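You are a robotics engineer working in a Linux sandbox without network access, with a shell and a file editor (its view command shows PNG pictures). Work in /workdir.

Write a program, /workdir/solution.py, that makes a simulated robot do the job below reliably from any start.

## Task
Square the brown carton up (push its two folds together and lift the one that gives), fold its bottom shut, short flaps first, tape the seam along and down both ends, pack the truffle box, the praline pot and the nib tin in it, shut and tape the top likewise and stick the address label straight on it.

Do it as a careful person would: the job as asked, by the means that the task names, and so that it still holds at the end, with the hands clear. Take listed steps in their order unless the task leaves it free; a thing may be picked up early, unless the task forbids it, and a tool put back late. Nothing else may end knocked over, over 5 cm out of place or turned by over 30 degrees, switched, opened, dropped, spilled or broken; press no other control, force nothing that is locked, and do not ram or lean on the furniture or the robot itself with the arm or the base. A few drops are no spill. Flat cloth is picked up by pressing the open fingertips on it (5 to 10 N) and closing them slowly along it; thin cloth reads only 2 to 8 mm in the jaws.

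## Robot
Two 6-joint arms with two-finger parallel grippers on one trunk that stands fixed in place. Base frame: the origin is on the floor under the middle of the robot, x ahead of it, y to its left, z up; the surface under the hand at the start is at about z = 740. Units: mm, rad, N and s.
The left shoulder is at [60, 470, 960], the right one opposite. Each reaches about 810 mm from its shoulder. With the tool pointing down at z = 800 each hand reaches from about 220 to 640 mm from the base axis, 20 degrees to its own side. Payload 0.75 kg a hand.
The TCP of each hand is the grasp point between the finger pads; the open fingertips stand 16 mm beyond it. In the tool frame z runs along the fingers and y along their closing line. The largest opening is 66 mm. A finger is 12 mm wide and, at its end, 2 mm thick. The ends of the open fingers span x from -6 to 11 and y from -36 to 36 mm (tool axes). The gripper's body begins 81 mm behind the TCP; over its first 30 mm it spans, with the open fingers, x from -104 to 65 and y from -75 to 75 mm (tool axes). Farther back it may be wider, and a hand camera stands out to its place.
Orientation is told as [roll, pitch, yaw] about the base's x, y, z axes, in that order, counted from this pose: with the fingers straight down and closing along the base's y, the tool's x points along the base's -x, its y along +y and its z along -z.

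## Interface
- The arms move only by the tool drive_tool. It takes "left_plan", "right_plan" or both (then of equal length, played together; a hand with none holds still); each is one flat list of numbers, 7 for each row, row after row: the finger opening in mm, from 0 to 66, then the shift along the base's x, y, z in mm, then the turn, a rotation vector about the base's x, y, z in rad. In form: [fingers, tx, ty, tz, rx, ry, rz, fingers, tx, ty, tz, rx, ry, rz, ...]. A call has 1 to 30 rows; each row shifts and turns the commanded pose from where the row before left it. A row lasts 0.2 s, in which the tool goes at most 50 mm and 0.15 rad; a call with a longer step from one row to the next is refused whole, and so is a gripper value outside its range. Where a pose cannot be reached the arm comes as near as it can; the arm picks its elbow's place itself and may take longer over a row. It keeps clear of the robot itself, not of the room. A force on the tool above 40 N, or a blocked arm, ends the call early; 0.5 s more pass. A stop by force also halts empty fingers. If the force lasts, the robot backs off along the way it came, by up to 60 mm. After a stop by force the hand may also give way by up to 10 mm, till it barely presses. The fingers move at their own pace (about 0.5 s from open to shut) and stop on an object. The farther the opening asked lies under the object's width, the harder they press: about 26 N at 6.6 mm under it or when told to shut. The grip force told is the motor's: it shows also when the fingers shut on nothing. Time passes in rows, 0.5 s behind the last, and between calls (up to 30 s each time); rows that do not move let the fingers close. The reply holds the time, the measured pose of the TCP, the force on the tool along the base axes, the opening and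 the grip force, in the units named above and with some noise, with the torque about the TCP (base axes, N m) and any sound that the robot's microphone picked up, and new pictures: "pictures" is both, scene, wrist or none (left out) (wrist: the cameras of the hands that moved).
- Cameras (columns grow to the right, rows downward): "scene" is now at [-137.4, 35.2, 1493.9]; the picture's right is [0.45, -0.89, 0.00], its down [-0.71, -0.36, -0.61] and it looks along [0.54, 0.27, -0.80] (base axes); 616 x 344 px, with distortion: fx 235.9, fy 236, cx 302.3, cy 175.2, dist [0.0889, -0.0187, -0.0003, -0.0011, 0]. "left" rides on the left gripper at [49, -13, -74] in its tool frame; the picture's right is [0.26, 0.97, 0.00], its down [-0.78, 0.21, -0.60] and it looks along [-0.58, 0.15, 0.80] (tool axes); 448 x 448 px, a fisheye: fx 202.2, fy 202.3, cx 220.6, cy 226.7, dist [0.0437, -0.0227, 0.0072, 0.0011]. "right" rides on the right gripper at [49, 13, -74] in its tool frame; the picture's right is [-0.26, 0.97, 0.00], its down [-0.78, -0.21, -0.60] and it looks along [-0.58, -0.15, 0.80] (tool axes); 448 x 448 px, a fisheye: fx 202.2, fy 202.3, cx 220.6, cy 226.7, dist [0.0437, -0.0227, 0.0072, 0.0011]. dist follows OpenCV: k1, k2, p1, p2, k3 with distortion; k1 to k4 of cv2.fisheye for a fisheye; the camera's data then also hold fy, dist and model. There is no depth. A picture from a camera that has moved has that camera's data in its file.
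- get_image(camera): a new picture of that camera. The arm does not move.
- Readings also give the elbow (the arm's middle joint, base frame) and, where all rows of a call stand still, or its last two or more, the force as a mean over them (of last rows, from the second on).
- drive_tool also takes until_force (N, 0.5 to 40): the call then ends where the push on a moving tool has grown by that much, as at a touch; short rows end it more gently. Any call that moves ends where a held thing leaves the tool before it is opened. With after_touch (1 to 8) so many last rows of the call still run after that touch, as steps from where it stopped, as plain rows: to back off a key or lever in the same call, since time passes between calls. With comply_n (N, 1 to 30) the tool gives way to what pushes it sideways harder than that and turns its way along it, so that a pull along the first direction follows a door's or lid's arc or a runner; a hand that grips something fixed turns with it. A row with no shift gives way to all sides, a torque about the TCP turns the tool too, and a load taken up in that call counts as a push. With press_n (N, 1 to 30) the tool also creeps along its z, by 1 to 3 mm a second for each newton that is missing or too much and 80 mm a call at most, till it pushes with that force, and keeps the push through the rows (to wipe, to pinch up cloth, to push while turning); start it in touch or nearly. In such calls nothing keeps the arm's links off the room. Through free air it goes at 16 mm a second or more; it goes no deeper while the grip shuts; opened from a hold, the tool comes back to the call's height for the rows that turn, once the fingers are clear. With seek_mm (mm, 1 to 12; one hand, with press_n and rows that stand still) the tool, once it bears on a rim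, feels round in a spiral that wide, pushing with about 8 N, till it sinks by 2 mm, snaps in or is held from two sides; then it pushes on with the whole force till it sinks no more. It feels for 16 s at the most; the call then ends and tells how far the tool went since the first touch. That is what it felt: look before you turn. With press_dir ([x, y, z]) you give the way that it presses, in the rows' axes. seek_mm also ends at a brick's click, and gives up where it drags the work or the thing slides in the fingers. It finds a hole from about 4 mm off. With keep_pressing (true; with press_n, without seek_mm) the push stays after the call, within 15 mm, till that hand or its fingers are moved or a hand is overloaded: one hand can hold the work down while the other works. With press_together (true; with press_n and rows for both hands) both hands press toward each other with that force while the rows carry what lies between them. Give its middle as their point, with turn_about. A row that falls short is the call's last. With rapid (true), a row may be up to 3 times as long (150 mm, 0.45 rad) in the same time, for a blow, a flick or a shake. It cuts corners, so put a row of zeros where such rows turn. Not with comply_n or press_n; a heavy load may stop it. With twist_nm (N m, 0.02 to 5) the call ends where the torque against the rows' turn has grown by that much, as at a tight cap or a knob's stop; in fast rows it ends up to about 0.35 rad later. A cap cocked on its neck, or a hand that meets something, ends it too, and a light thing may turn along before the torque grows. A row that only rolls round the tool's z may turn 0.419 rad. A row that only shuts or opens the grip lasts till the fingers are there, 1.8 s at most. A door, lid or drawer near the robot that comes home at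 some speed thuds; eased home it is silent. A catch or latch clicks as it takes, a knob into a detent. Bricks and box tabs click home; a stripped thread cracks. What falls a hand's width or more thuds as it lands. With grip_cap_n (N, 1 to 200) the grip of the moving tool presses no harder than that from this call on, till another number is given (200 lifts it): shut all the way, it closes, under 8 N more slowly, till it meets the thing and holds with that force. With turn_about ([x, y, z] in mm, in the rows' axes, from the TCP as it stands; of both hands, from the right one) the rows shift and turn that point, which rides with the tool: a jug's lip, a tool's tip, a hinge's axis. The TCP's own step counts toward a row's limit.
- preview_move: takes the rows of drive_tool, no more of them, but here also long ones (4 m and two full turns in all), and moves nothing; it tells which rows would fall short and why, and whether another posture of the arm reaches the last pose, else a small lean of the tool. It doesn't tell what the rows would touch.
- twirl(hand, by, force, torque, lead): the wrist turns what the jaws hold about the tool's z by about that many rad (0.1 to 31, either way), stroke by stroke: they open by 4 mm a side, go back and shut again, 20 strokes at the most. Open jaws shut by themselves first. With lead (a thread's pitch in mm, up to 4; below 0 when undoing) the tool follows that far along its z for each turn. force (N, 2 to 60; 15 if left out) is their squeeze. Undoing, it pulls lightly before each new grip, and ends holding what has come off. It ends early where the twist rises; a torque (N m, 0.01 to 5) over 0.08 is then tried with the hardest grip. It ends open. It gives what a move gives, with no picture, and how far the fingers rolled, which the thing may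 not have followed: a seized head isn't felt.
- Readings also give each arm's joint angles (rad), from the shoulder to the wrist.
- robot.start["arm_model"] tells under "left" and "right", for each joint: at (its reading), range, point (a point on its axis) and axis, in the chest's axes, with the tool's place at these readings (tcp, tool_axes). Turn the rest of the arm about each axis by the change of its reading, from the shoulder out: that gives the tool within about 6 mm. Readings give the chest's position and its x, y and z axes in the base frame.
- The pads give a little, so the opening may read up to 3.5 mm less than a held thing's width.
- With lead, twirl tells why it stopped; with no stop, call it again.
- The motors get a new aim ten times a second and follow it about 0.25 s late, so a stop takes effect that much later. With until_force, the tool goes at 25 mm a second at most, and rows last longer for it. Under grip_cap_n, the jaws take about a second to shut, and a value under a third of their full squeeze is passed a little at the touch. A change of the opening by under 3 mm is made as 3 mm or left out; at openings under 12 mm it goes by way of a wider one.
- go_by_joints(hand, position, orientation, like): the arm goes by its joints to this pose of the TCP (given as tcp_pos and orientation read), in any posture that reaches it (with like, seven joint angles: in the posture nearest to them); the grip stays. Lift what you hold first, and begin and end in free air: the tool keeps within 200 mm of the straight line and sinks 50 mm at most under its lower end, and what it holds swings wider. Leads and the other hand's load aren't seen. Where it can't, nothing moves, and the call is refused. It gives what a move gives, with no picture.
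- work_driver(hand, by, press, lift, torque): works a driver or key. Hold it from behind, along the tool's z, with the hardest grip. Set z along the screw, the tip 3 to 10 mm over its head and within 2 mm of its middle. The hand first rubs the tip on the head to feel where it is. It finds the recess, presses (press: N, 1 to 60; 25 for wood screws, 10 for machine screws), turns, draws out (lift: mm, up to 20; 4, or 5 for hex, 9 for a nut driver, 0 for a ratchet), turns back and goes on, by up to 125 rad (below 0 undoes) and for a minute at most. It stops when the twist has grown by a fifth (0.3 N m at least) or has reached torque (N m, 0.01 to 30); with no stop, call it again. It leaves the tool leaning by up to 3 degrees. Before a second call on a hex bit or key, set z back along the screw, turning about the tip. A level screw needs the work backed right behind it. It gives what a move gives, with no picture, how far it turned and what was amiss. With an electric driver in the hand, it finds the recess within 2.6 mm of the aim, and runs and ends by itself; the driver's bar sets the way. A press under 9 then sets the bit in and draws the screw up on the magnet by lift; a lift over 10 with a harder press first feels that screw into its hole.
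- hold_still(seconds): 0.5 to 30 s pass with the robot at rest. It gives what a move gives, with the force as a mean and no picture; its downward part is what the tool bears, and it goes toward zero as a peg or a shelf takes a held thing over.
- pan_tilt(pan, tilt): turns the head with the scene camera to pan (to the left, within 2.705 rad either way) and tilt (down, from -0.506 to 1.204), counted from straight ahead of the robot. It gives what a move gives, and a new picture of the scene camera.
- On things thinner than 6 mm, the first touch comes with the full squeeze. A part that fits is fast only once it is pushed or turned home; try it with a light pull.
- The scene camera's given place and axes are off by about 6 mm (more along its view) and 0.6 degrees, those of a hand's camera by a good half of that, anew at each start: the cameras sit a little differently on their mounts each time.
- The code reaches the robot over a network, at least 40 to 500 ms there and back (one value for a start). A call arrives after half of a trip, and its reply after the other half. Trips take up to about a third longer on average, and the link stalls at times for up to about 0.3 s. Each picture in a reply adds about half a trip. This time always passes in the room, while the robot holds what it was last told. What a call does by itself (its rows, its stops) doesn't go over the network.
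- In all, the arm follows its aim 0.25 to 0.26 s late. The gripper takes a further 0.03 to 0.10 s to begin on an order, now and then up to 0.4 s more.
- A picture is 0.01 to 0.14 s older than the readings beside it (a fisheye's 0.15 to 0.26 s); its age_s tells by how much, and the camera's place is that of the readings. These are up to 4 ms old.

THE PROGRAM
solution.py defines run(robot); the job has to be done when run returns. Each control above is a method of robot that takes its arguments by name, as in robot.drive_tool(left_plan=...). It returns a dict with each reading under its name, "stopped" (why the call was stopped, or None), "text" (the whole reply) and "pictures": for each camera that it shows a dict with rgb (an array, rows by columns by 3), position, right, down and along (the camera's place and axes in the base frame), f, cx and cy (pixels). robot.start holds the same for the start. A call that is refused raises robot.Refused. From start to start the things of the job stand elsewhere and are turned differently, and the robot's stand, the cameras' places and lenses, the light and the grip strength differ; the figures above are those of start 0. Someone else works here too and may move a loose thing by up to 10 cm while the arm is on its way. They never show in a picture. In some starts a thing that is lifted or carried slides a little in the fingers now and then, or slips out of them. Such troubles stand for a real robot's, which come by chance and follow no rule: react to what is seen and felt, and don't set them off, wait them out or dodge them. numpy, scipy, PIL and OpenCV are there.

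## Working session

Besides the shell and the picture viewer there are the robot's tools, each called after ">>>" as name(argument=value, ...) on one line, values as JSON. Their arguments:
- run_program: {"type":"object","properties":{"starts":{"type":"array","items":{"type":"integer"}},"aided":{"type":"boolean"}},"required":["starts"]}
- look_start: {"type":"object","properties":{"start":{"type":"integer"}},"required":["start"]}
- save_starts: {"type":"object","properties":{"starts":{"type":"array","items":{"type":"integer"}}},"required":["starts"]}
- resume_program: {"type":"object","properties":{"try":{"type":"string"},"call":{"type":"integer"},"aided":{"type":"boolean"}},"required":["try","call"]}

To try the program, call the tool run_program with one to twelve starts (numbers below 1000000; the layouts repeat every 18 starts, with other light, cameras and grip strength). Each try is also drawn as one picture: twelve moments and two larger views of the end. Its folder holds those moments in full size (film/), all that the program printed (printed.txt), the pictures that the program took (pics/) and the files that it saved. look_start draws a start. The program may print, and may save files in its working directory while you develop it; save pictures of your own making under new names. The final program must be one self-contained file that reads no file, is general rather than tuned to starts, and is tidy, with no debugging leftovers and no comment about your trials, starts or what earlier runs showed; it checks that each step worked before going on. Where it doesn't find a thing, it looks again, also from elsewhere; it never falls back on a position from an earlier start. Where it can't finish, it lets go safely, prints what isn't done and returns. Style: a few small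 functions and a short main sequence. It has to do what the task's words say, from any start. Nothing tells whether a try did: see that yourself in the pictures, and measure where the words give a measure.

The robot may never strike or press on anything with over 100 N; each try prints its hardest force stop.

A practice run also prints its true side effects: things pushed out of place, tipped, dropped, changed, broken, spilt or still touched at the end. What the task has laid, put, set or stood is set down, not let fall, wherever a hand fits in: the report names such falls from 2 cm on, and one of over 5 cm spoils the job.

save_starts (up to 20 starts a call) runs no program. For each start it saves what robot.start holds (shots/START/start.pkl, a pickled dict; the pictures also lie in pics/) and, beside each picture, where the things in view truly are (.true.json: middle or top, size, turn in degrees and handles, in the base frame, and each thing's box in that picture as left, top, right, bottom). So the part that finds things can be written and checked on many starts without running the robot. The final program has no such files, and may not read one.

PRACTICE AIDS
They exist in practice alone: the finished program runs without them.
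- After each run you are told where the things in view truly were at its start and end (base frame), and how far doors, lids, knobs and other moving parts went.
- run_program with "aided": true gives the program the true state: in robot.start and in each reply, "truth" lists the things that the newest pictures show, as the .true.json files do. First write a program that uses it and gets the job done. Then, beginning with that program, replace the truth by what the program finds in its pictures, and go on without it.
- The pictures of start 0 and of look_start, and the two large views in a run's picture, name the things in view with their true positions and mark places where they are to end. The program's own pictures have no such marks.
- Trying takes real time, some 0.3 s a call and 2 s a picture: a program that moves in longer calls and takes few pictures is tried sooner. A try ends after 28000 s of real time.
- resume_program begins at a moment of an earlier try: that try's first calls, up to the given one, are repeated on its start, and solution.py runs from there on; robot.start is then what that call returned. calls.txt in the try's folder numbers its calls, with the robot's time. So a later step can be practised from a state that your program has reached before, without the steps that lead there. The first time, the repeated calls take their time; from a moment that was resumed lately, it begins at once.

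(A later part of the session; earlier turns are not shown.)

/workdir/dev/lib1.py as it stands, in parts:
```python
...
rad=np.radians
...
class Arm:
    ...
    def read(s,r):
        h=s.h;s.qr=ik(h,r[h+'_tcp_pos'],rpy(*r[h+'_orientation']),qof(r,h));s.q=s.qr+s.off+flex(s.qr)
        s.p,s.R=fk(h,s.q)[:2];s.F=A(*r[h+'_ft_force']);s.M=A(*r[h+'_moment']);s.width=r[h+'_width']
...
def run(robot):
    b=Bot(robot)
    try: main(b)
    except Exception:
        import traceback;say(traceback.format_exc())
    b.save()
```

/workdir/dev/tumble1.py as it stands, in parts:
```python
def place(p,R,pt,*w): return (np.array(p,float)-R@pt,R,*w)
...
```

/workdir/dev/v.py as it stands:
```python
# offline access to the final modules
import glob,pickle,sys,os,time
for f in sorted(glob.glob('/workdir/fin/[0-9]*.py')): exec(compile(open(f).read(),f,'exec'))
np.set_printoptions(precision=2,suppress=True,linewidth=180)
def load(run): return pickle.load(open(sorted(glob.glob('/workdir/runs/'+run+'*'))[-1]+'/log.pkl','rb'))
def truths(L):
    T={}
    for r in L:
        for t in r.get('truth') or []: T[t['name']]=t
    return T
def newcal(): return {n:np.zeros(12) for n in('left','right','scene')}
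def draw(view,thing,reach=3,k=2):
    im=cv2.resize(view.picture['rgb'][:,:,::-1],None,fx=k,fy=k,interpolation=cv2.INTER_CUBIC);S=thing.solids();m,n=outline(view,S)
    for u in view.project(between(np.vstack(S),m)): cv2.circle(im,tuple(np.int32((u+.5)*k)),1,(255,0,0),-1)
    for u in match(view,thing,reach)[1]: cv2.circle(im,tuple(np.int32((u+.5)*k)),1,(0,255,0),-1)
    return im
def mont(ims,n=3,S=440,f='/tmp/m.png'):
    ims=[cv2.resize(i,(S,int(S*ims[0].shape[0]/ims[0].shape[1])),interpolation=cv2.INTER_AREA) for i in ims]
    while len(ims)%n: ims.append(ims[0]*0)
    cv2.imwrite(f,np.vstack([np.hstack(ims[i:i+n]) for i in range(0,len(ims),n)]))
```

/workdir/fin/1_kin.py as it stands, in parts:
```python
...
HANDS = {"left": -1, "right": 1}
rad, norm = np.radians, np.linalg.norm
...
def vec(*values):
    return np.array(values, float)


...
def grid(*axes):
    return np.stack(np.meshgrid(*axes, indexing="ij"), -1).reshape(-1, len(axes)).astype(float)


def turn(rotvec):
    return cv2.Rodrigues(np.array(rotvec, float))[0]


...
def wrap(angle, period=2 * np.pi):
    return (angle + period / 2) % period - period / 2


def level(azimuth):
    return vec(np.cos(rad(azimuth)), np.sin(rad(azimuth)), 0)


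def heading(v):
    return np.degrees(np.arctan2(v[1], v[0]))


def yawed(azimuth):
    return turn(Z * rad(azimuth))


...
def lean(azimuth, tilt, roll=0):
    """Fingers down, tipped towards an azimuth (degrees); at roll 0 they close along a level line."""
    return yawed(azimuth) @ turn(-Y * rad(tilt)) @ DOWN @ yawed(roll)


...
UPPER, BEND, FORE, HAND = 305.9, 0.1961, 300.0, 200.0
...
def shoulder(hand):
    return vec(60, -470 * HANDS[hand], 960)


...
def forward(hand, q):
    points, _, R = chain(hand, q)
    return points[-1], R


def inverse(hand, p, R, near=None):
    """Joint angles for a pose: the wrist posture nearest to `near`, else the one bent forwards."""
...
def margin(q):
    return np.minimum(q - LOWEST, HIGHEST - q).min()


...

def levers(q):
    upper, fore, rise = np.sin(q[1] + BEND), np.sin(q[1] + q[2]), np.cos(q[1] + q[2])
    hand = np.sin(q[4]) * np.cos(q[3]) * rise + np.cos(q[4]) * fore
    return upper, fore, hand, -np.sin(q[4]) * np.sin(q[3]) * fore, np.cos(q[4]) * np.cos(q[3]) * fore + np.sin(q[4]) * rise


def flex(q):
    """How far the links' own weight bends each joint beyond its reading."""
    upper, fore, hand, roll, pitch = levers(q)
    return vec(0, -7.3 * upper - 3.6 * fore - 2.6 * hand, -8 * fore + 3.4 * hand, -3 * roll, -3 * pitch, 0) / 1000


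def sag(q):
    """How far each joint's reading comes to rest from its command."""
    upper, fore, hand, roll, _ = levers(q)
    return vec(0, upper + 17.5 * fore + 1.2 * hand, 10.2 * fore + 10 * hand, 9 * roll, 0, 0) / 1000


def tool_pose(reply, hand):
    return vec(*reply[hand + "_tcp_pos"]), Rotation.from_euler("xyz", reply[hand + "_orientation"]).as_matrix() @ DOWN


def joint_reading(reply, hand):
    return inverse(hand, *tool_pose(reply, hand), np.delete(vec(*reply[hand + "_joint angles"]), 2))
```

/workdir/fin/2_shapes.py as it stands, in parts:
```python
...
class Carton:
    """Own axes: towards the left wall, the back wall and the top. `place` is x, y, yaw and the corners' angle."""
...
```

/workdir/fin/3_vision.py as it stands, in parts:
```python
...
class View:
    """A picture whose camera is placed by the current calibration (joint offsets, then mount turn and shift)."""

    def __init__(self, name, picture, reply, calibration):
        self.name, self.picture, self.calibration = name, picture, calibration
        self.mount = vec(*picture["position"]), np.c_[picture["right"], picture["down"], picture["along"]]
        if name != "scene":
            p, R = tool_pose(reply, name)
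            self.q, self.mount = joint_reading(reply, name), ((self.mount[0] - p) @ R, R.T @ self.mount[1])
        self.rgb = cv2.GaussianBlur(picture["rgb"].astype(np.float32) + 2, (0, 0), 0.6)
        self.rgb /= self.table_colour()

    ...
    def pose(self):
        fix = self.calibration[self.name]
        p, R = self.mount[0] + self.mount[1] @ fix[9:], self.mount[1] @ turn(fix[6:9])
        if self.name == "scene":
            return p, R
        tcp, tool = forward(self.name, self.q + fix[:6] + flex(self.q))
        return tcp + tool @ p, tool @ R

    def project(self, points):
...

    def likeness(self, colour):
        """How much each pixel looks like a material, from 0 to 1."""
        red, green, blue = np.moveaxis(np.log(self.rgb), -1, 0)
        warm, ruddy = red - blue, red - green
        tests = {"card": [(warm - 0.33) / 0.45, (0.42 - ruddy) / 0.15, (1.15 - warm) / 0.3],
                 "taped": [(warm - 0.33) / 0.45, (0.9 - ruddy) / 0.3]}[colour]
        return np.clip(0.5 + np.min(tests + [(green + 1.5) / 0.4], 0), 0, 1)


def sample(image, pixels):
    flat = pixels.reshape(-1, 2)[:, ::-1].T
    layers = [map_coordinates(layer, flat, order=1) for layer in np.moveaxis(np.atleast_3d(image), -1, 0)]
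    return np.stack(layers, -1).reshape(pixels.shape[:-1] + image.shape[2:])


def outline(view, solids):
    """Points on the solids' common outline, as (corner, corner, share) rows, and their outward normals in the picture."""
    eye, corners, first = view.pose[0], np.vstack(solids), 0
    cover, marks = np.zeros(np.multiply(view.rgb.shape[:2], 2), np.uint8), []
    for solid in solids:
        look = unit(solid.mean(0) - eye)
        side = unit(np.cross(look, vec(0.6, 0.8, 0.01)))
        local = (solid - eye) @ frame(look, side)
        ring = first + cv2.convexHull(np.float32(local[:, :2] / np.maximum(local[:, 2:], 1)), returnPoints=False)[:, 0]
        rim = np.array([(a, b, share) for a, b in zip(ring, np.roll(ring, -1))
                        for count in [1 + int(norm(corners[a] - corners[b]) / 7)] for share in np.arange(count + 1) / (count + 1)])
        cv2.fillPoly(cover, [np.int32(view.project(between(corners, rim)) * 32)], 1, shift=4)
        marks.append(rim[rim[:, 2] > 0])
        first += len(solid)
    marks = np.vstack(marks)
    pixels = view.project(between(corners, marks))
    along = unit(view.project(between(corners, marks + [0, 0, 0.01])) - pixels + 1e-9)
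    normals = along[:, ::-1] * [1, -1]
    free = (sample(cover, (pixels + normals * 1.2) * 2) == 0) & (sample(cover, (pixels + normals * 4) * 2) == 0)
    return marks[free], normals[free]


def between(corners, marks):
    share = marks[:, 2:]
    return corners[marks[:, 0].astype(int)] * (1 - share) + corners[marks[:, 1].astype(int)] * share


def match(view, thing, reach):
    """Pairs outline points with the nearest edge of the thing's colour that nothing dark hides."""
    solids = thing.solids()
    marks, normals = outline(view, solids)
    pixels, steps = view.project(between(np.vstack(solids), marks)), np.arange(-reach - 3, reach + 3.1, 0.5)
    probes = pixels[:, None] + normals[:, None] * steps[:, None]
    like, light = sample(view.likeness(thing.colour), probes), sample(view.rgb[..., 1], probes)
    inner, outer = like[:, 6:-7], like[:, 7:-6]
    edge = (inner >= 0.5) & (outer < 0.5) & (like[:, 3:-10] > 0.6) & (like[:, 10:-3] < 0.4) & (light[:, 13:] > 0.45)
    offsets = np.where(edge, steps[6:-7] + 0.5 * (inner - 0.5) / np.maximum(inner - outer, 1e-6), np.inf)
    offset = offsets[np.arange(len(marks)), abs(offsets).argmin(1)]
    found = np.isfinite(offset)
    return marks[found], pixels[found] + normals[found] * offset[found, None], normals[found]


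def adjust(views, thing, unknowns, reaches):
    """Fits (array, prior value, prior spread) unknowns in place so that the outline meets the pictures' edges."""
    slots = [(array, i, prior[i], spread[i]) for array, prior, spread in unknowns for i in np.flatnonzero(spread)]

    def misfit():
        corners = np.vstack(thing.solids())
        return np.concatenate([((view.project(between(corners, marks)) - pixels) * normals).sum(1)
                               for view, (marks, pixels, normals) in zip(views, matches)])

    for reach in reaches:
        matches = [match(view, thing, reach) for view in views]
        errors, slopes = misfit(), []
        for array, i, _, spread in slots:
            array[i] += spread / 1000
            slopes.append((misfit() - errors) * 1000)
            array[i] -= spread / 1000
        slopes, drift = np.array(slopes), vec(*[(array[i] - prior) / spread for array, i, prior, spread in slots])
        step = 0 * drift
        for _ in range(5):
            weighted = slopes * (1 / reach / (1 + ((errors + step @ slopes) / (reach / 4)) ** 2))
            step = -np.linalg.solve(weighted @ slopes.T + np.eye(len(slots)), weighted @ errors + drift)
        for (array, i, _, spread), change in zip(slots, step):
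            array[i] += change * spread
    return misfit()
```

```bash
cd /workdir
python3 - <<'E'
import re
s=open('/workdir/fin/1_kin.py').read()
a=s.index('def levers(q)');b=s.index('def tool_pose')
s=s[:a]+'''def sag(q):
    """How far each joint's reading comes to rest from its command under the arm's own weight."""
    upper, fore = np.sin(q[1] + BEND), np.sin(q[1] + q[2])
    hand = np.sin(q[4]) * np.cos(q[3]) * np.cos(q[1] + q[2]) + np.cos(q[4]) * fore
    return vec(0, upper + 17.5 * fore + 1.2 * hand, 10.2 * fore + 10 * hand, -9 * np.sin(q[4]) * np.sin(q[3]) * fore, 0, 0) / 1000


# A calibration holds the camera's turn and shift on its mount, the joints' offsets, and the shoulder's shift and tilt.
CAMERA_SPREAD = vec(*[0.008] * 3, *[4] * 3, *[0] * 11)
ARM_SPREAD = vec(*[0.005] * 3, *[2.5] * 3, 0.02, 0.01, 0.01, 0.05, 0.05, 0.05, 5, 5, 3, 0.005, 0.005)


def true_pose(hand, q, calibration):
    (p, R), tilt = forward(hand, q + calibration[6:12]), turn([*calibration[15:], 0])
    return shoulder(hand) + calibration[12:15] + tilt @ (p - shoulder(hand)), tilt @ R


def joints_for(hand, p, R, calibration, near=None):
    tilt, offsets = turn([*calibration[15:], 0]), calibration[6:12]
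    p = shoulder(hand) + (p - shoulder(hand) - calibration[12:15]) @ tilt
    return inverse(hand, p, tilt.T @ R, None if near is None else near + offsets) - offsets


'''+s[b:]
open('/workdir/fin/1_kin.py','w').write(s)
s=open('/workdir/fin/3_vision.py').read()
s=s.replace('''        fix = self.calibration[self.name]
        p, R = self.mount[0] + self.mount[1] @ fix[9:], self.mount[1] @ turn(fix[6:9])
''','''        p, R = self.mount[0] + self.mount[1] @ self.calibration[3:6], self.mount[1] @ turn(self.calibration[:3])
''').replace("forward(self.name, self.q + fix[:6] + flex(self.q))","true_pose(self.name, self.q, self.calibration)").replace(" (joint offsets, then mount turn and shift)","")
s=s.replace("(warm - 0.33) / 0.45","(warm - 0.24) / 0.48").replace("return np.stack(layers, -1).reshape","return np.stack(layers, -1).reshape")
open('/workdir/fin/3_vision.py','w').write(s)
s=open('/workdir/dev/v.py').read().replace("np.zeros(12)","np.zeros(17)")
s+='''
def flatview(run):
    L=load(run);T=truths(L);t=T['brown carton left wall'];b=T['brown carton back wall']
    yaw=np.mean([heading(vec(*T['brown carton %s top flap'%n]['handles'][0])-T['brown carton %s bottom flap'%n]['pivot'])+90 for n in('left','back','front')])
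    c=(vec(*t['centre'])+b['centre'])/2-level(yaw)*17.5
    C=Carton(c[0],c[1],yaw);cal=newcal()
    V=[View(n,p,r['of'],cal[n]) for r in L if 'of' in r for n,p in r['pictures'].items()]
    S=[View('scene',r['pictures']['scene'],r,cal['scene']) for r in L[1:] if 'scene' in (r.get('pictures') or {})]
    return C,cal,V,S
def shot(s):
    import json
    r=pickle.load(open('/workdir/shots/%d/start.pkl'%s,'rb'));T={}
    for f in glob.glob('/workdir/shots/%d/pics/*.true.json'%s):
        d=json.load(open(f))
        for t in (d if isinstance(d,list) else d['things']): T[t['name']]=t
    return r,T
'''
open('/workdir/dev/v.py','w').write(s)
E
sed -i 's/DIM = dict(.*/DIM = dict(long=107.5, short=72.7, ll=38., sl=38., wall=47.5, t=1.5, wl=1.)/' fin/2_shapes.py
cat > /tmp/c6.py <<'E'
exec(open('/workdir/dev/v.py').read())
rng=np.random.default_rng(0)
for run in('064_start0','064_start5','064_start4'):
    C,cal,V,S=flatview(run);true=C.place.copy()
    for h in HANDS:
        W=[v for v in V if v.name==h];U=[(cal[h],np.zeros(17),ARM_SPREAD)]
        e=adjust(W,C,U,(30,20,10,5,3,2,2));full=cal[h].copy();out=[]
        P=[(vec(x,y,z),lean(a-40*HANDS[h]*-1,t,r)) for x,y,z,a,t,r in zip(rng.uniform(300,480,40),rng.uniform(-200,50,40)-100*(h=='right'),rng.uniform(780,950,40),rng.uniform(-40,40,40),rng.uniform(0,80,40),rng.uniform(-90,90,40))]
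        P=[p for p in P if margin(inverse(h,*p))>.05]
        for n in(6,9,12):
            o=[]
            for k in range(3):
                cal[h][:]=0;adjust([W[i] for i in np.linspace(k,18+k,n).astype(int)],C,U,(30,20,10,5,3,2,2))
                o.append(np.max([norm(true_pose(h,joints_for(h,*p,cal[h]),full)[0]-p[0]) for p in P]))
            out.append(np.round(o,1))
        cal[h][:]=full;print(run,h,np.median(abs(e)).round(2),e.mean().round(2),len(P),*out)
    e=adjust(S[1:2],C,[(cal['scene'],np.zeros(17),CAMERA_SPREAD)],(10,5,3,2,2));print('scene',len(e),np.median(abs(e)).round(2),e.mean().round(2),np.degrees(cal['scene'][:3]),cal['scene'][3:6])
    for v in S[2:]: C.place[:]=true;adjust([v],C,[(C.place,true,vec(20,20,10,0))],(5,3,2,2));print('   ',C.place-true)
    pickle.dump(cal,open('/workdir/dev/cal_%s.pkl'%run[4:],'wb'))
E
python3 /tmp/c6.py
```

```text
064_start0 left 0.2 -0.02 28 [1.9 1.7 0.6] [1.6 0.8 0.6] [0.6 0.3 0.6]
064_start0 right 0.19 -0.01 36 [1.1 0.6 0.8] [0.7 0.7 0.6] [0.2 0.2 0.6]
scene 273 0.19 -0.07 [ 0.07  0.35 -0.09] [ 2.58 -0.08  3.72]
    [ 0.52 -3.17 -0.08  0.  ]
    [ 0.49  2.35 -0.13  0.  ]
    [-0.1  -0.06 -0.05  0.  ]
064_start5 left 0.18 -0.03 20 [0.7 0.8 1.1] [0.2 0.4 0.4] [0.3 0.8 0.6]
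064_start5 right 0.2 0.0 37 [1.  1.3 0.7] [1.  0.6 0.5] [0.6 0.4 0.5]
scene 302 0.23 -0.18 [-0.52  0.41 -0.15] [3.54 0.3  9.01]
    [ 1.23 -2.46 -0.07  0.  ]
    [ 0.06  3.1  -0.14  0.  ]
    [-0.32 -0.02 -0.22  0.  ]
064_start4 left 0.25 -0.1 25 [1.1 1.3 1.9] [0.8 0.8 1.2] [0.5 0.5 0.3]
064_start4 right 0.16 -0.02 37 [1.8 1.4 1.1] [0.4 0.7 0.3] [0.7 0.3 0.6]
scene 275 0.23 -0.11 [-0.52  0.24  0.34] [3.03 1.29 4.63]
    [ 1.29 -0.3   0.02  0.  ]
    [-0.82  0.65  0.06  0.  ]
    [ 0.05 -0.09  0.06  0.  ]
```

```bash
cd /workdir && cat > /tmp/c7.py <<'E'
exec(open('/workdir/dev/v.py').read())
cal=pickle.load(open('/workdir/dev/cal_start0.pkl','rb'))
L=load('053_start0');V=[(i,View(n,p,r,cal[n]),r) for i,r in enumerate(L) if i and 'left_tcp_pos' in r for n,p in (r.get('pictures') or {}).items() if n!='scene']
print([(i,v.name[0],r.get('tag')) for i,v,r in V if not r.get('tag')])
W=[v for i,v,r in V if not r.get('tag')]
mont([v.picture['rgb'][:,:,::-1] for v in W[:12]],4,335)
E
python3 /tmp/c7.py
```

```text
[(10, 'l', ''), (14, 'l', ''), (29, 'r', ''), (45, 'l', ''), (59, 'r', ''), (75, 'l', ''), (90, 'r', '')]
```

View /tmp/m.png

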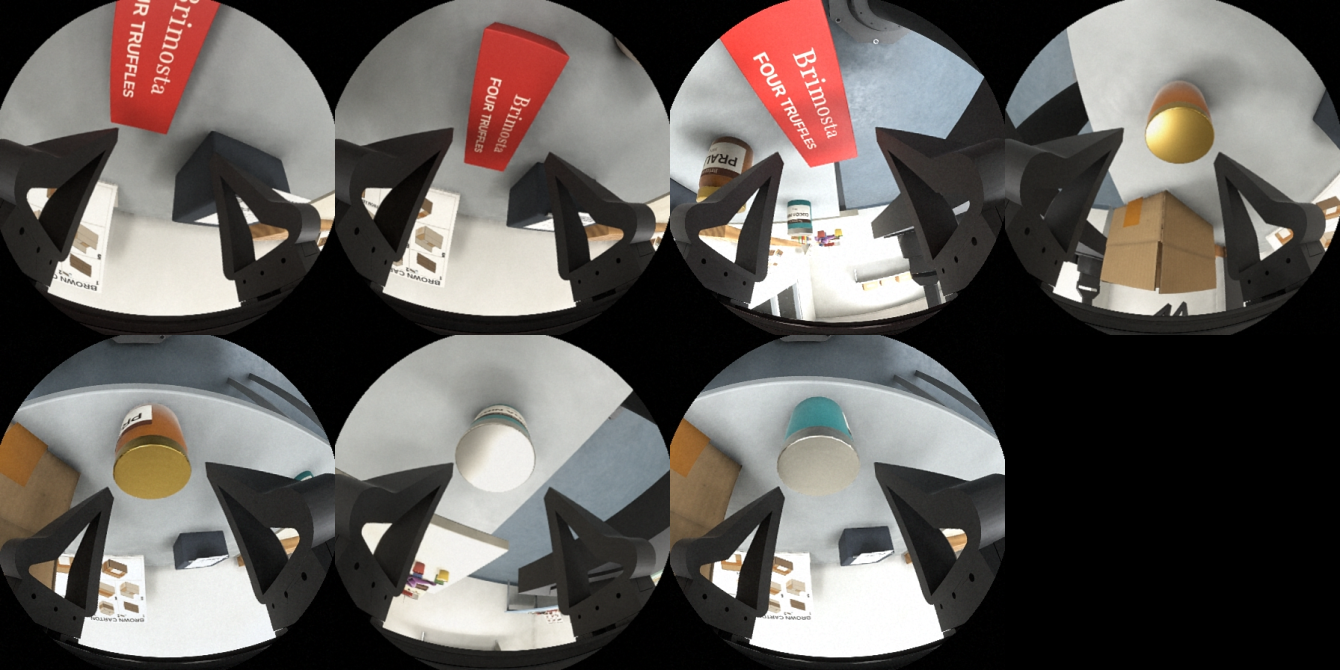

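```bash
cd /workdir && cat > /tmp/c8.py <<'E'
exec(open('/workdir/dev/v.py').read())
for run in('064_start0','064_start5','064_start4'):
    C,_,V,S=flatview(run);cal=pickle.load(open('/workdir/dev/cal_%s.pkl'%run[4:],'rb'));T=truths(load(run))
    for v in V+S: v.calibration=cal[v.name]
    g=T['red tape gun'];G=yawed(g['yaw']);gp=lambda *p:vec(*g['centre'])+G@vec(*p);c=lambda n,*d:vec(*T[n]['centre'])+d
    pts={'roll':gp(35,7.5+46,24),'hub':gp(35+20,7.5,29),'handle':gp(-90,-17,16),'box':c('truffle box',0,0,17),'lid':c('praline pot',0,0,34),'potside':c('praline pot',-27,0,15),'tinlid':c('nib tin',0,0,36),'tinside':c('nib tin',-28,0,22),'label':c('address label',0,0,0),'feeder':c('label feeder',-55,0,0)}
    for n,p in pts.items():
        o=[]
        for W in([S[1]],V):
            x=np.array([sample(v.rgb,v.project(p[None]))[0] for v in W]);x=x[x.max(1)>(.45 if n!='feeder' else .15)]
            if len(x): f=np.c_[np.log(x[:,0]/x[:,2]),np.log(x[:,0]/x[:,1]),x[:,1]];o.append(np.median(f,0))
        print(run[9:],n,*o)
cal=pickle.load(open('/workdir/dev/cal_start0.pkl','rb'));L=load('061');r=L[64];v=View('left',r['pictures']['left'],r,cal['left'])
for u in((200,160),(190,215),(150,140),(235,175),(220,225)):
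    x=sample(v.rgb,vec(*u)[None])[0];print(u,np.log(x[0]/x[2]).round(2),np.log(x[0]/x[1]).round(2),x[1].round(2))
C,_,V,S=flatview('064_start4');cal=pickle.load(open('/workdir/dev/cal_start4.pkl','rb'));T=truths(load('064_start4'));g=T['red tape gun'];G=yawed(g['yaw']);ims=[]
for v in V:
    v.calibration=cal[v.name];u=v.project(vec(*g['centre'])[None])[0]
    if 60<u[0]<390 and 30<u[1]<200 and v.name=='right':
        m=v.project(vec(*g['centre'])+grid(range(-170,170),range(-90,90),[20])@G.T).reshape(340,180,2).astype(np.float32);ims.append(cv2.remap(v.picture['rgb'][:,:,::-1].copy(),m[...,0],m[...,1],cv2.INTER_CUBIC))
print(len(ims));mont(ims[:5],min(5,len(ims)),260)
E
python3 /tmp/c8.py
```

```text
0 roll [0.99 0.44 0.63] [1.07 0.44 0.63]
0 hub [1.11 0.97 0.38] [1.04 0.92 0.44]
0 handle [1.08 0.98 0.45] [0.72 0.68 0.61]
0 box [1.07 0.93 0.49] [1.13 0.99 0.44]
0 lid [0.96 0.23 0.73] [0.53 0.16 0.92]
0 potside [0.97 0.43 0.57] [0.43 0.19 0.76]
0 tinlid [0.13 0.04 0.9 ] [0.07 0.03 1.12]
0 tinside [-0.22 -0.25  0.66] [-0.05 -0.07  0.99]
0 label [-0.02 -0.01  1.55] [0.01 0.01 1.4 ]
0 feeder [-0.05  0.02  0.42] [-0.11 -0.04  0.34]
5 roll [1.   0.45 0.65] [1.02 0.42 0.71]
5 hub [1.16 1.01 0.39] [0.94 0.76 0.53]
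5 handle [1.08 0.97 0.37] [0.76 0.71 0.51]
5 box [1.09 0.96 0.52] [0.83 0.72 0.6 ]
5 lid [0.95 0.24 0.74] [0.73 0.18 0.94]
5 potside [1.08 0.43 0.56] [0.51 0.2  0.78]
5 tinlid [0.12 0.04 0.99] [0.02 0.03 1.04]
5 tinside [-0.14 -0.17  0.65] [-0.08 -0.07  0.84]
5 label [-0.02  0.    1.74] [-0.03  0.01  1.47]
5 feeder [-0.1  -0.04  0.32] [-0.11 -0.04  0.31]
4 roll [1.09 0.47 0.61] [1.12 0.43 0.68]
4 hub [1.17 1.04 0.36] [1.09 0.91 0.43]
4 handle [1.15 1.04 0.4 ] [0.75 0.7  0.57]
4 box [1.07 0.95 0.51] [0.82 0.66 0.64]
4 lid [0.98 0.24 0.75] [0.7  0.2  0.76]
4 potside [1.08 0.46 0.57] [0.5  0.26 0.75]
4 tinlid [0.16 0.05 0.91] [0.1  0.04 1.08]
4 tinside [-0.14 -0.18  0.65] [-0.04 -0.05  0.98]
4 label [0.01 0.01 1.47] [-0.09 -0.02  1.34]
4 feeder [-0.02  0.01  1.04] [-0.09 -0.03  0.31]
(200, 160) 1.23 0.43 0.48
(190, 215) 0.87 0.34 0.89
(150, 140) 0.53 0.22 0.52
(235, 175) 0.54 0.22 0.61
(220, 225) 0.47 0.19 1.0
2
```

```bash
cd /workdir && cat > fin/2_shapes.py <<'E'
# ---------------------------------------------------------------- the things, as sets of convex solids

CORNERS = grid((-1, 1), (-1, 1), (-1, 1))
WALLS = ("left", "right", "front", "back")
BOTTOM, TOP = -1, 1


def block(middle, *halves):
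    return middle + CORNERS @ np.array(halves, float)


def ring(middle, radius):
    return middle + np.array([level(azimuth) for azimuth in range(0, 360, 15)]) * radius


def drum(middle, radius, half_height):
    return np.vstack([ring(middle + Z * z, radius) for z in (-half_height, half_height)])


class Thing:
    """A rigid thing on the table, at `place` (x, y, yaw). It is found by its patches of colour, then by its outline."""

    def __init__(self, name, colour, parts, patches, yaws, size):
        self.name, self.colour, self.parts, self.yaws, self.size = name, colour, parts, yaws, vec(*size)
        self.patches, self.place = lambda: patches, np.zeros(3)

    def at(self, points):
        return points @ yawed(self.place[2]).T + vec(*self.place[:2], TABLE)

    def solids(self):
        return [self.at(part) for part in self.parts]


def truffle_box():
    return Thing("truffle box", "red", [block(Z * 17, X * 65, Y * 22.5, Z * 17)],
                 {"red": grid(range(-60, 61, 15), (-18, 0, 18), (10, 34))}, range(-90, 90, 15), (65, 22.5, 34))


def praline_pot():
    return Thing("praline pot", "amber", [drum(Z * 33.5, 27, 33.5)],
                 {"gold": ring(Z * 67, 17), "amber": ring(Z * 25, 17)}, [0], (27, 27, 67))


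def nib_tin():
    return Thing("nib tin", None, [drum(Z * 36, 28, 36)],
                 {"teal": np.vstack([ring(Z * z, 27)[8:17] for z in (6, 30, 54)])}, [0], (28, 28, 72))


def address_label():
    border = np.vstack([grid(range(-20, 81, 20), (-49, 49), [75]), grid([72], range(-40, 41, 20), [75])])
    return Thing("address label", "white", [block(Z * 75, X * 57, Y * 38, Z * 0.2)],
                 {"white": grid(range(-45, 46, 15), (-31, 31), [75]), "dark": border}, range(-60, 61, 10), (88, 62, 76))


GUN_AXIS, GUN_ROLL, GUN_ROLLER = 29.0, vec(35, 7.5, 0), vec(141.5, -51, 0)
GUN_HANDLE = block(vec(-90, -17, 0), X * 63.5, Y * 11, Z * 16)


def tape_gun():
    return Thing("tape gun", "amber", [drum(GUN_ROLL + Z * GUN_AXIS, 55, 24), GUN_HANDLE + Z * GUN_AXIS],
                 {"red": np.vstack([grid(range(-145, -30, 10), [-17], [40]), ring(GUN_ROLL + Z * 56, 22)[::2]]),
                  "orange": ring(GUN_ROLL + Z * 53, 47)}, range(-60, 61, 6), (150, 62, 58))


class Carton:
    """Own axes: towards the left wall, the back wall and the top. `place` is x, y, yaw and the corners' angle."""
    name, colour = "carton", "card"

    def __init__(self):
        self.place, self.up = vec(0, 0, 0, 2), None
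        self.flaps = {(wall, end): np.zeros(1) for wall in WALLS for end in (BOTTOM, TOP)}

    @property
    def pose(self):
        x, y, yaw, corner = self.place
        along = level(yaw)
        if self.up is None:
            return vec(x, y, TABLE + 4 + 75 * np.sin(rad(corner))), np.c_[along, Z, np.cross(along, Z)]
        height = 50 if self.flaps["front", -self.up] > 45 else 124
        return vec(x, y, TABLE + height), np.c_[along, np.cross(Z * self.up, along), Z * self.up]

    def wall(self, name):
        """Middle, outward normal, direction of the flaps' creases and half length."""
        p, R = self.pose
        across = R @ level(180 - self.place[3])
        sign = 1 if name in ("left", "back") else -1
        if name in ("left", "right"):
            out = np.cross(across, R[:, 2]) * sign
            return p + R[:, 0] * 110 * sign + out * 2, out, across, 75
        return p + (across * 75 + R[:, 1] * 2) * sign, R[:, 1] * sign, R[:, 0], 110

    def flap(self, name, end, angle):
        """A flap's pivot, and its direction and outward normal when it is folded by `angle` degrees."""
        middle, out, _, half = self.wall(name)
        axis, cos, sin = self.pose[1][:, 2] * end, np.cos(rad(angle)), np.sin(rad(angle))
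        return middle + axis * (48 if half > 100 else 44), axis * cos - out * sin, axis * sin + out * cos

    def solids(self):
        solids = []
        for name in WALLS:
            middle, out, crease, half = self.wall(name)
            solids.append(block(middle, crease * (half + 1), out * 1.5, np.cross(out, crease) * 47.5))
            for end in (BOTTOM, TOP):
                pivot, span, normal = self.flap(name, end, self.flaps[name, end][0])
                solids.append(block(pivot + span * 38, crease * (half - 2.4), span * 38, normal * 1.5))
        return solids

    def patches(self):
        points = np.vstack([solid[[0, 3, 4, 7]] * 0.9 + solid.mean(0) * 0.1 for solid in self.solids()])
        return {"card": (points - vec(*self.place[:2], TABLE)) @ yawed(self.place[2])}


E
python3 - <<'E'
s=open('/workdir/fin/3_vision.py').read()
a=s.index('    def likeness');b=s.index('def sample')
s=s[:a]+'''    def likeness(self, colour):
        """How much each pixel looks like a material, from 0 to 1."""
        if colour not in self.maps:
            red, green, blue = np.moveaxis(self.rgb, -1, 0)
            warm, ruddy, lit = np.log(red / blue), np.log(red / green), (green - 0.2) / 0.1
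            tests = {"card": [(warm - 0.24) / 0.48, (0.7 - ruddy) / 0.3, lit], "red": [(ruddy - 0.5) / 0.9, (red - 0.3) / 0.2],
                     "amber": [(warm - 0.5) / 0.9, (red - 0.4) / 0.2], "gold": [(warm - 0.62) / 0.2, (0.36 - ruddy) / 0.1, lit],
                     "orange": [(warm - 0.7) / 0.2, (0.7 - ruddy) / 0.2, (ruddy - 0.27) / 0.1], "hub": [(ruddy - 0.7) / 0.5],
                     "teal": [(-ruddy - 0.14) / 0.15, (green / blue - 0.85) / 0.1, lit], "dark": [(0.6 - green) / 0.3],
                     "white": [(green - 0.9) / 1.0, (0.3 - warm) / 0.2]}[colour]
            self.maps[colour] = np.clip(0.5 + np.min(tests, 0), 0, 1)
        return self.maps[colour]


'''+s[b:]
s=s.replace("self.name, self.picture, self.calibration = name, picture, calibration","self.name, self.picture, self.calibration, self.maps = name, picture, calibration, {}")
s=s.replace("map_coordinates(layer, flat, order=1)","map_coordinates(layer, flat, order=1, cval=1e-3)").replace("(sample(cover, (pixels + normals * 1.2) * 2) == 0) & (sample(cover, (pixels + normals * 4) * 2) == 0)","sample(cover, (pixels + normals * 1.2) * 2) + sample(cover, (pixels + normals * 4) * 2) == 0")
a=s.index('def match');b=s.index('def adjust')
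s=s[:a]+'''def match(view, thing, reach):
    """Pairs outline points with the nearest edge of the thing's colour (if it has none, with the sharpest edge)."""
    solids = thing.solids()
    marks, normals = outline(view, solids)
    pixels, steps = view.project(between(np.vstack(solids), marks)), np.arange(-reach - 3, reach + 3.1, 0.5)
    probes = pixels[:, None] + normals[:, None] * steps[:, None]
    rgb = sample(view.rgb, probes)
    clear = np.minimum(rgb[:, 13:, 1], rgb[:, :-13].max(2)) > (0.45 if thing.colour not in ("white", "hub") else 0.05)
    if thing.colour:
        like = sample(view.likeness(thing.colour), probes)
        inner, outer = like[:, 6:-7], like[:, 7:-6]
        edge = clear & (inner >= 0.5) & (outer < 0.5) & (like[:, 3:-10] > 0.6) & (like[:, 10:-3] < 0.4)
        offsets = steps[6:-7] + 0.5 * (inner - 0.5) / np.maximum(inner - outer, 1e-6)
        merit = np.where(edge, 99 - abs(offsets), 0)
    else:
        jump = abs(np.log(rgb[:, 4:-9] / rgb[:, 9:-4])).max(2)
        merit, offsets = np.where(clear & (jump > 0.05), jump, 0), steps[6:-7] + 0.25 + 0 * jump
    best = np.arange(len(marks)), merit.argmax(1)
    found = merit[best] > 0
    return marks[found], (pixels + normals * offsets[best][:, None])[found], normals[found]


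def search(view, thing, xs, ys, yaws):
    """Puts the thing where its patches of colour fit best, and returns how well they do."""
    spots, best = grid(xs, ys, [TABLE]), 0
    patches = thing.patches()
    for yaw in yaws:
        score = np.mean([sample(view.likeness(colour), view.project(spots[:, None] + points @ yawed(yaw).T)).mean(1)
                         for colour, points in patches.items()], 0)
        if score.max() > best:
            best, thing.place[:3] = score.max(), (*spots[score.argmax(), :2], yaw)
    return best


'''+s[b:]
open('/workdir/fin/3_vision.py','w').write(s)
s=open('/workdir/dev/v.py').read().replace("C=Carton(c[0],c[1],yaw)","C=Carton();C.place[:3]=c[0],c[1],yaw");open('/workdir/dev/v.py','w').write(s)
E
cat > /tmp/c9.py <<'E'
exec(open('/workdir/dev/v.py').read())
OUT={}
for s in range(18):
    r,T=shot(s);v=View('scene',r['pictures']['scene'],r,np.zeros(17));o='%2d'%s;t0=time.time();OUT[s]={}
    C=Carton();k=search(v,C,range(320,600,15),range(-300,0,15),range(50,131,8));adjust([v],C,[(C.place,C.place.copy(),vec(20,20,10,0))],(8,4,3,2))
    t=T['brown carton inside'];u=level(t['yaw']);c=vec(*t['top'])+np.cross(Z,u)*42+u*75;d=C.place[:2]-c[:2];o+=' C %.2f %s'%(k,np.r_[d,C.place[2]-t['yaw']-180].round());OUT[s]['carton']=(*c[:2],t['yaw']+180)
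    for th,ys in((truffle_box(),(-60,460)),(praline_pot(),(-60,460)),(nib_tin(),(-60,460)),(address_label(),(-100,460)),(tape_gun(),(-700,-280))):
        k=search(v,th,range(230,760,10),range(*ys,10),th.yaws);e=adjust([v],th,[(th.place,th.place.copy(),vec(10,10,10*(len(th.yaws)>1)))],(4,3,2,2))
        if th.name in T:
            t=T[th.name];y=t['yaw']+90*(th.name=='address label');o+=' | %s %.2f %s'%(th.name[:3],k,np.r_[th.place[:2]-t['centre'][:2]-d,wrap(th.place[2]-y,180)*(len(th.yaws)>1)].round().astype(int));OUT[s][th.name]=(*t['centre'][:2],y)
        else: o+=' | %s %.2f %s'%(th.name[:3],k,(th.place-[*d,0]).round().astype(int));OUT[s][th.name]=tuple(th.place-[*d,0])
    print(o,'%.1fs'%(time.time()-t0))
pickle.dump(OUT,open('/workdir/dev/layouts.pkl','wb'))
E
python3 /tmp/c9.py
```

```text
 0 C 0.89 [-4.  4. -0.] | tru 0.85 [-1  2  1] | pra 0.91 [-6 -2  0] | nib 0.52 [-3  3  0] | add 0.81 [-2  2  0] | tap 1.00 [ 508 -465   11] 0.9s
 1 C 0.87 [-5.  2. -1.] | tru 0.88 [3 1 1] | pra 0.91 [ 8 -1  0] | nib 0.54 [3 2 0] | add 0.73 [ 9 97 18] | tap 0.99 [ 505 -464   10] 0.8s
 2 C 0.89 [5. 3. 0.] | tru 0.93 [-4  3  1] | pra 0.89 [-12  -2   0] | nib 0.71 [-7  2  0] | add 0.72 [-6  2  1] | tap 0.97 [ 566 -441   18] 0.8s
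 3 C 0.90 [13. -0. -0.] | tru 0.98 [0 3 1] | pra 0.99 [-5  2  0] | nib 0.80 [-1  3  0] | add 0.82 [2 1 0] | tap 0.98 [ 624 -480    0] 0.8s
 4 C 0.92 [12.  6.  0.] | tru 0.94 [-3  6  2] | pra 0.97 [-6  1  0] | nib 0.74 [-6  4  0] | add 0.91 [1 2 0] | tap 1.00 [ 502 -454   17] 0.9s
 5 C 0.95 [ 8.  6. -1.] | tru 0.93 [1 7 0] | pra 0.95 [-6  3  0] | nib 0.36 [ 0 10  0] | add 0.89 [ 9 10  2] | tap 0.98 [ 629 -464   -5] 0.8s
 6 C 0.89 [ 2.  3. -0.] | tru 0.91 [ 0 -1  1] | pra 0.94 [-6 -2  0] | nib 0.40 [-1 -1  0] | add 0.95 [-1  0  0] | tap 0.98 [ 555 -440    8] 0.8s
 7 C 0.94 [  3. -18.  -2.] | tru 0.93 [ 7  5 -1] | pra 0.84 [0 7 0] | nib 0.53 [7 9 0] | add 0.71 [8 1 2] | tap 1.00 [ 491 -495   23] 0.8s
 8 C 0.89 [0. 4. 0.] | tru 0.91 [0 1 0] | pra 0.85 [-5 -3  0] | nib 0.65 [3 1 0] | add 0.92 [-2  0 -1] | tap 0.99 [ 484 -482    2] 0.8s
 9 C 0.83 [-9. -1. -0.] | tru 0.93 [2 0 0] | pra 0.89 [-8 -4  0] | nib 0.80 [ 2 -3  0] | add 0.84 [-2 -2  0] | tap 0.96 [ 449 -514  -10] 0.8s
10 C 0.84 [-10.   9.   0.] | tru 0.88 [ 1 -2  2] | pra 0.93 [-3 -3  0] | nib 0.43 [ 0 -3  0] | add 0.72 [50 47 20] | tap 0.99 [ 457 -510   10] 0.8s
11 C 0.90 [20.  8. -1.] | tru 0.93 [ 2  0 -1] | pra 0.99 [-5  0  0] | nib 0.47 [ 1 -1  0] | add 0.85 [3 1 1] | tap 0.98 [ 509 -514    9] 0.8s
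12 C 0.91 [  6. -13.  -1.] | tru 0.92 [3 4 0] | pra 0.87 [-1  6  0] | nib 0.25 [2 5 0] | add 0.87 [3 2 0] | tap 0.99 [ 507 -471   10] 0.8s
13 C 0.88 [ 9.  9. -1.] | tru 0.91 [ 4  3 -1] | pra 0.99 [-1  1  0] | nib 0.87 [9 4 0] | add 0.89 [ 8  0 -1] | tap 1.00 [ 503 -452   17] 0.8s
14 C 0.94 [-2.  4. -1.] | tru 0.95 [ 1 -1 -1] | pra 0.81 [-3 -2  0] | nib 0.55 [ 9 -6  0] | add 0.80 [ 1 -2 -1] | tap 1.00 [ 484 -525    8] 0.8s
15 C 0.92 [-6. 15.  0.] | tru 0.93 [ 0 -2  2] | pra 0.88 [-5 -3  0] | nib 0.81 [ 0 -3  0] | add 0.89 [-3 -3 -1] | tap 0.99 [ 457 -509   10] 0.8s
16 C 0.95 [11. -4. -1.] | tru 0.98 [ 5 16  0] | pra 0.95 [-1 10  0] | nib 0.88 [ 4 18  0] | add 0.91 [15 14 -3] | tap 1.00 [ 509 -468   10] 0.9s
17 C 0.92 [-1. -2. -0.] | tru 0.94 [0 1 0] | pra 0.90 [-3 -2  0] | nib 0.95 [1 1 0] | add 0.77 [-14  57  19] | tap 1.00 [ 507 -465   10] 0.8s
```

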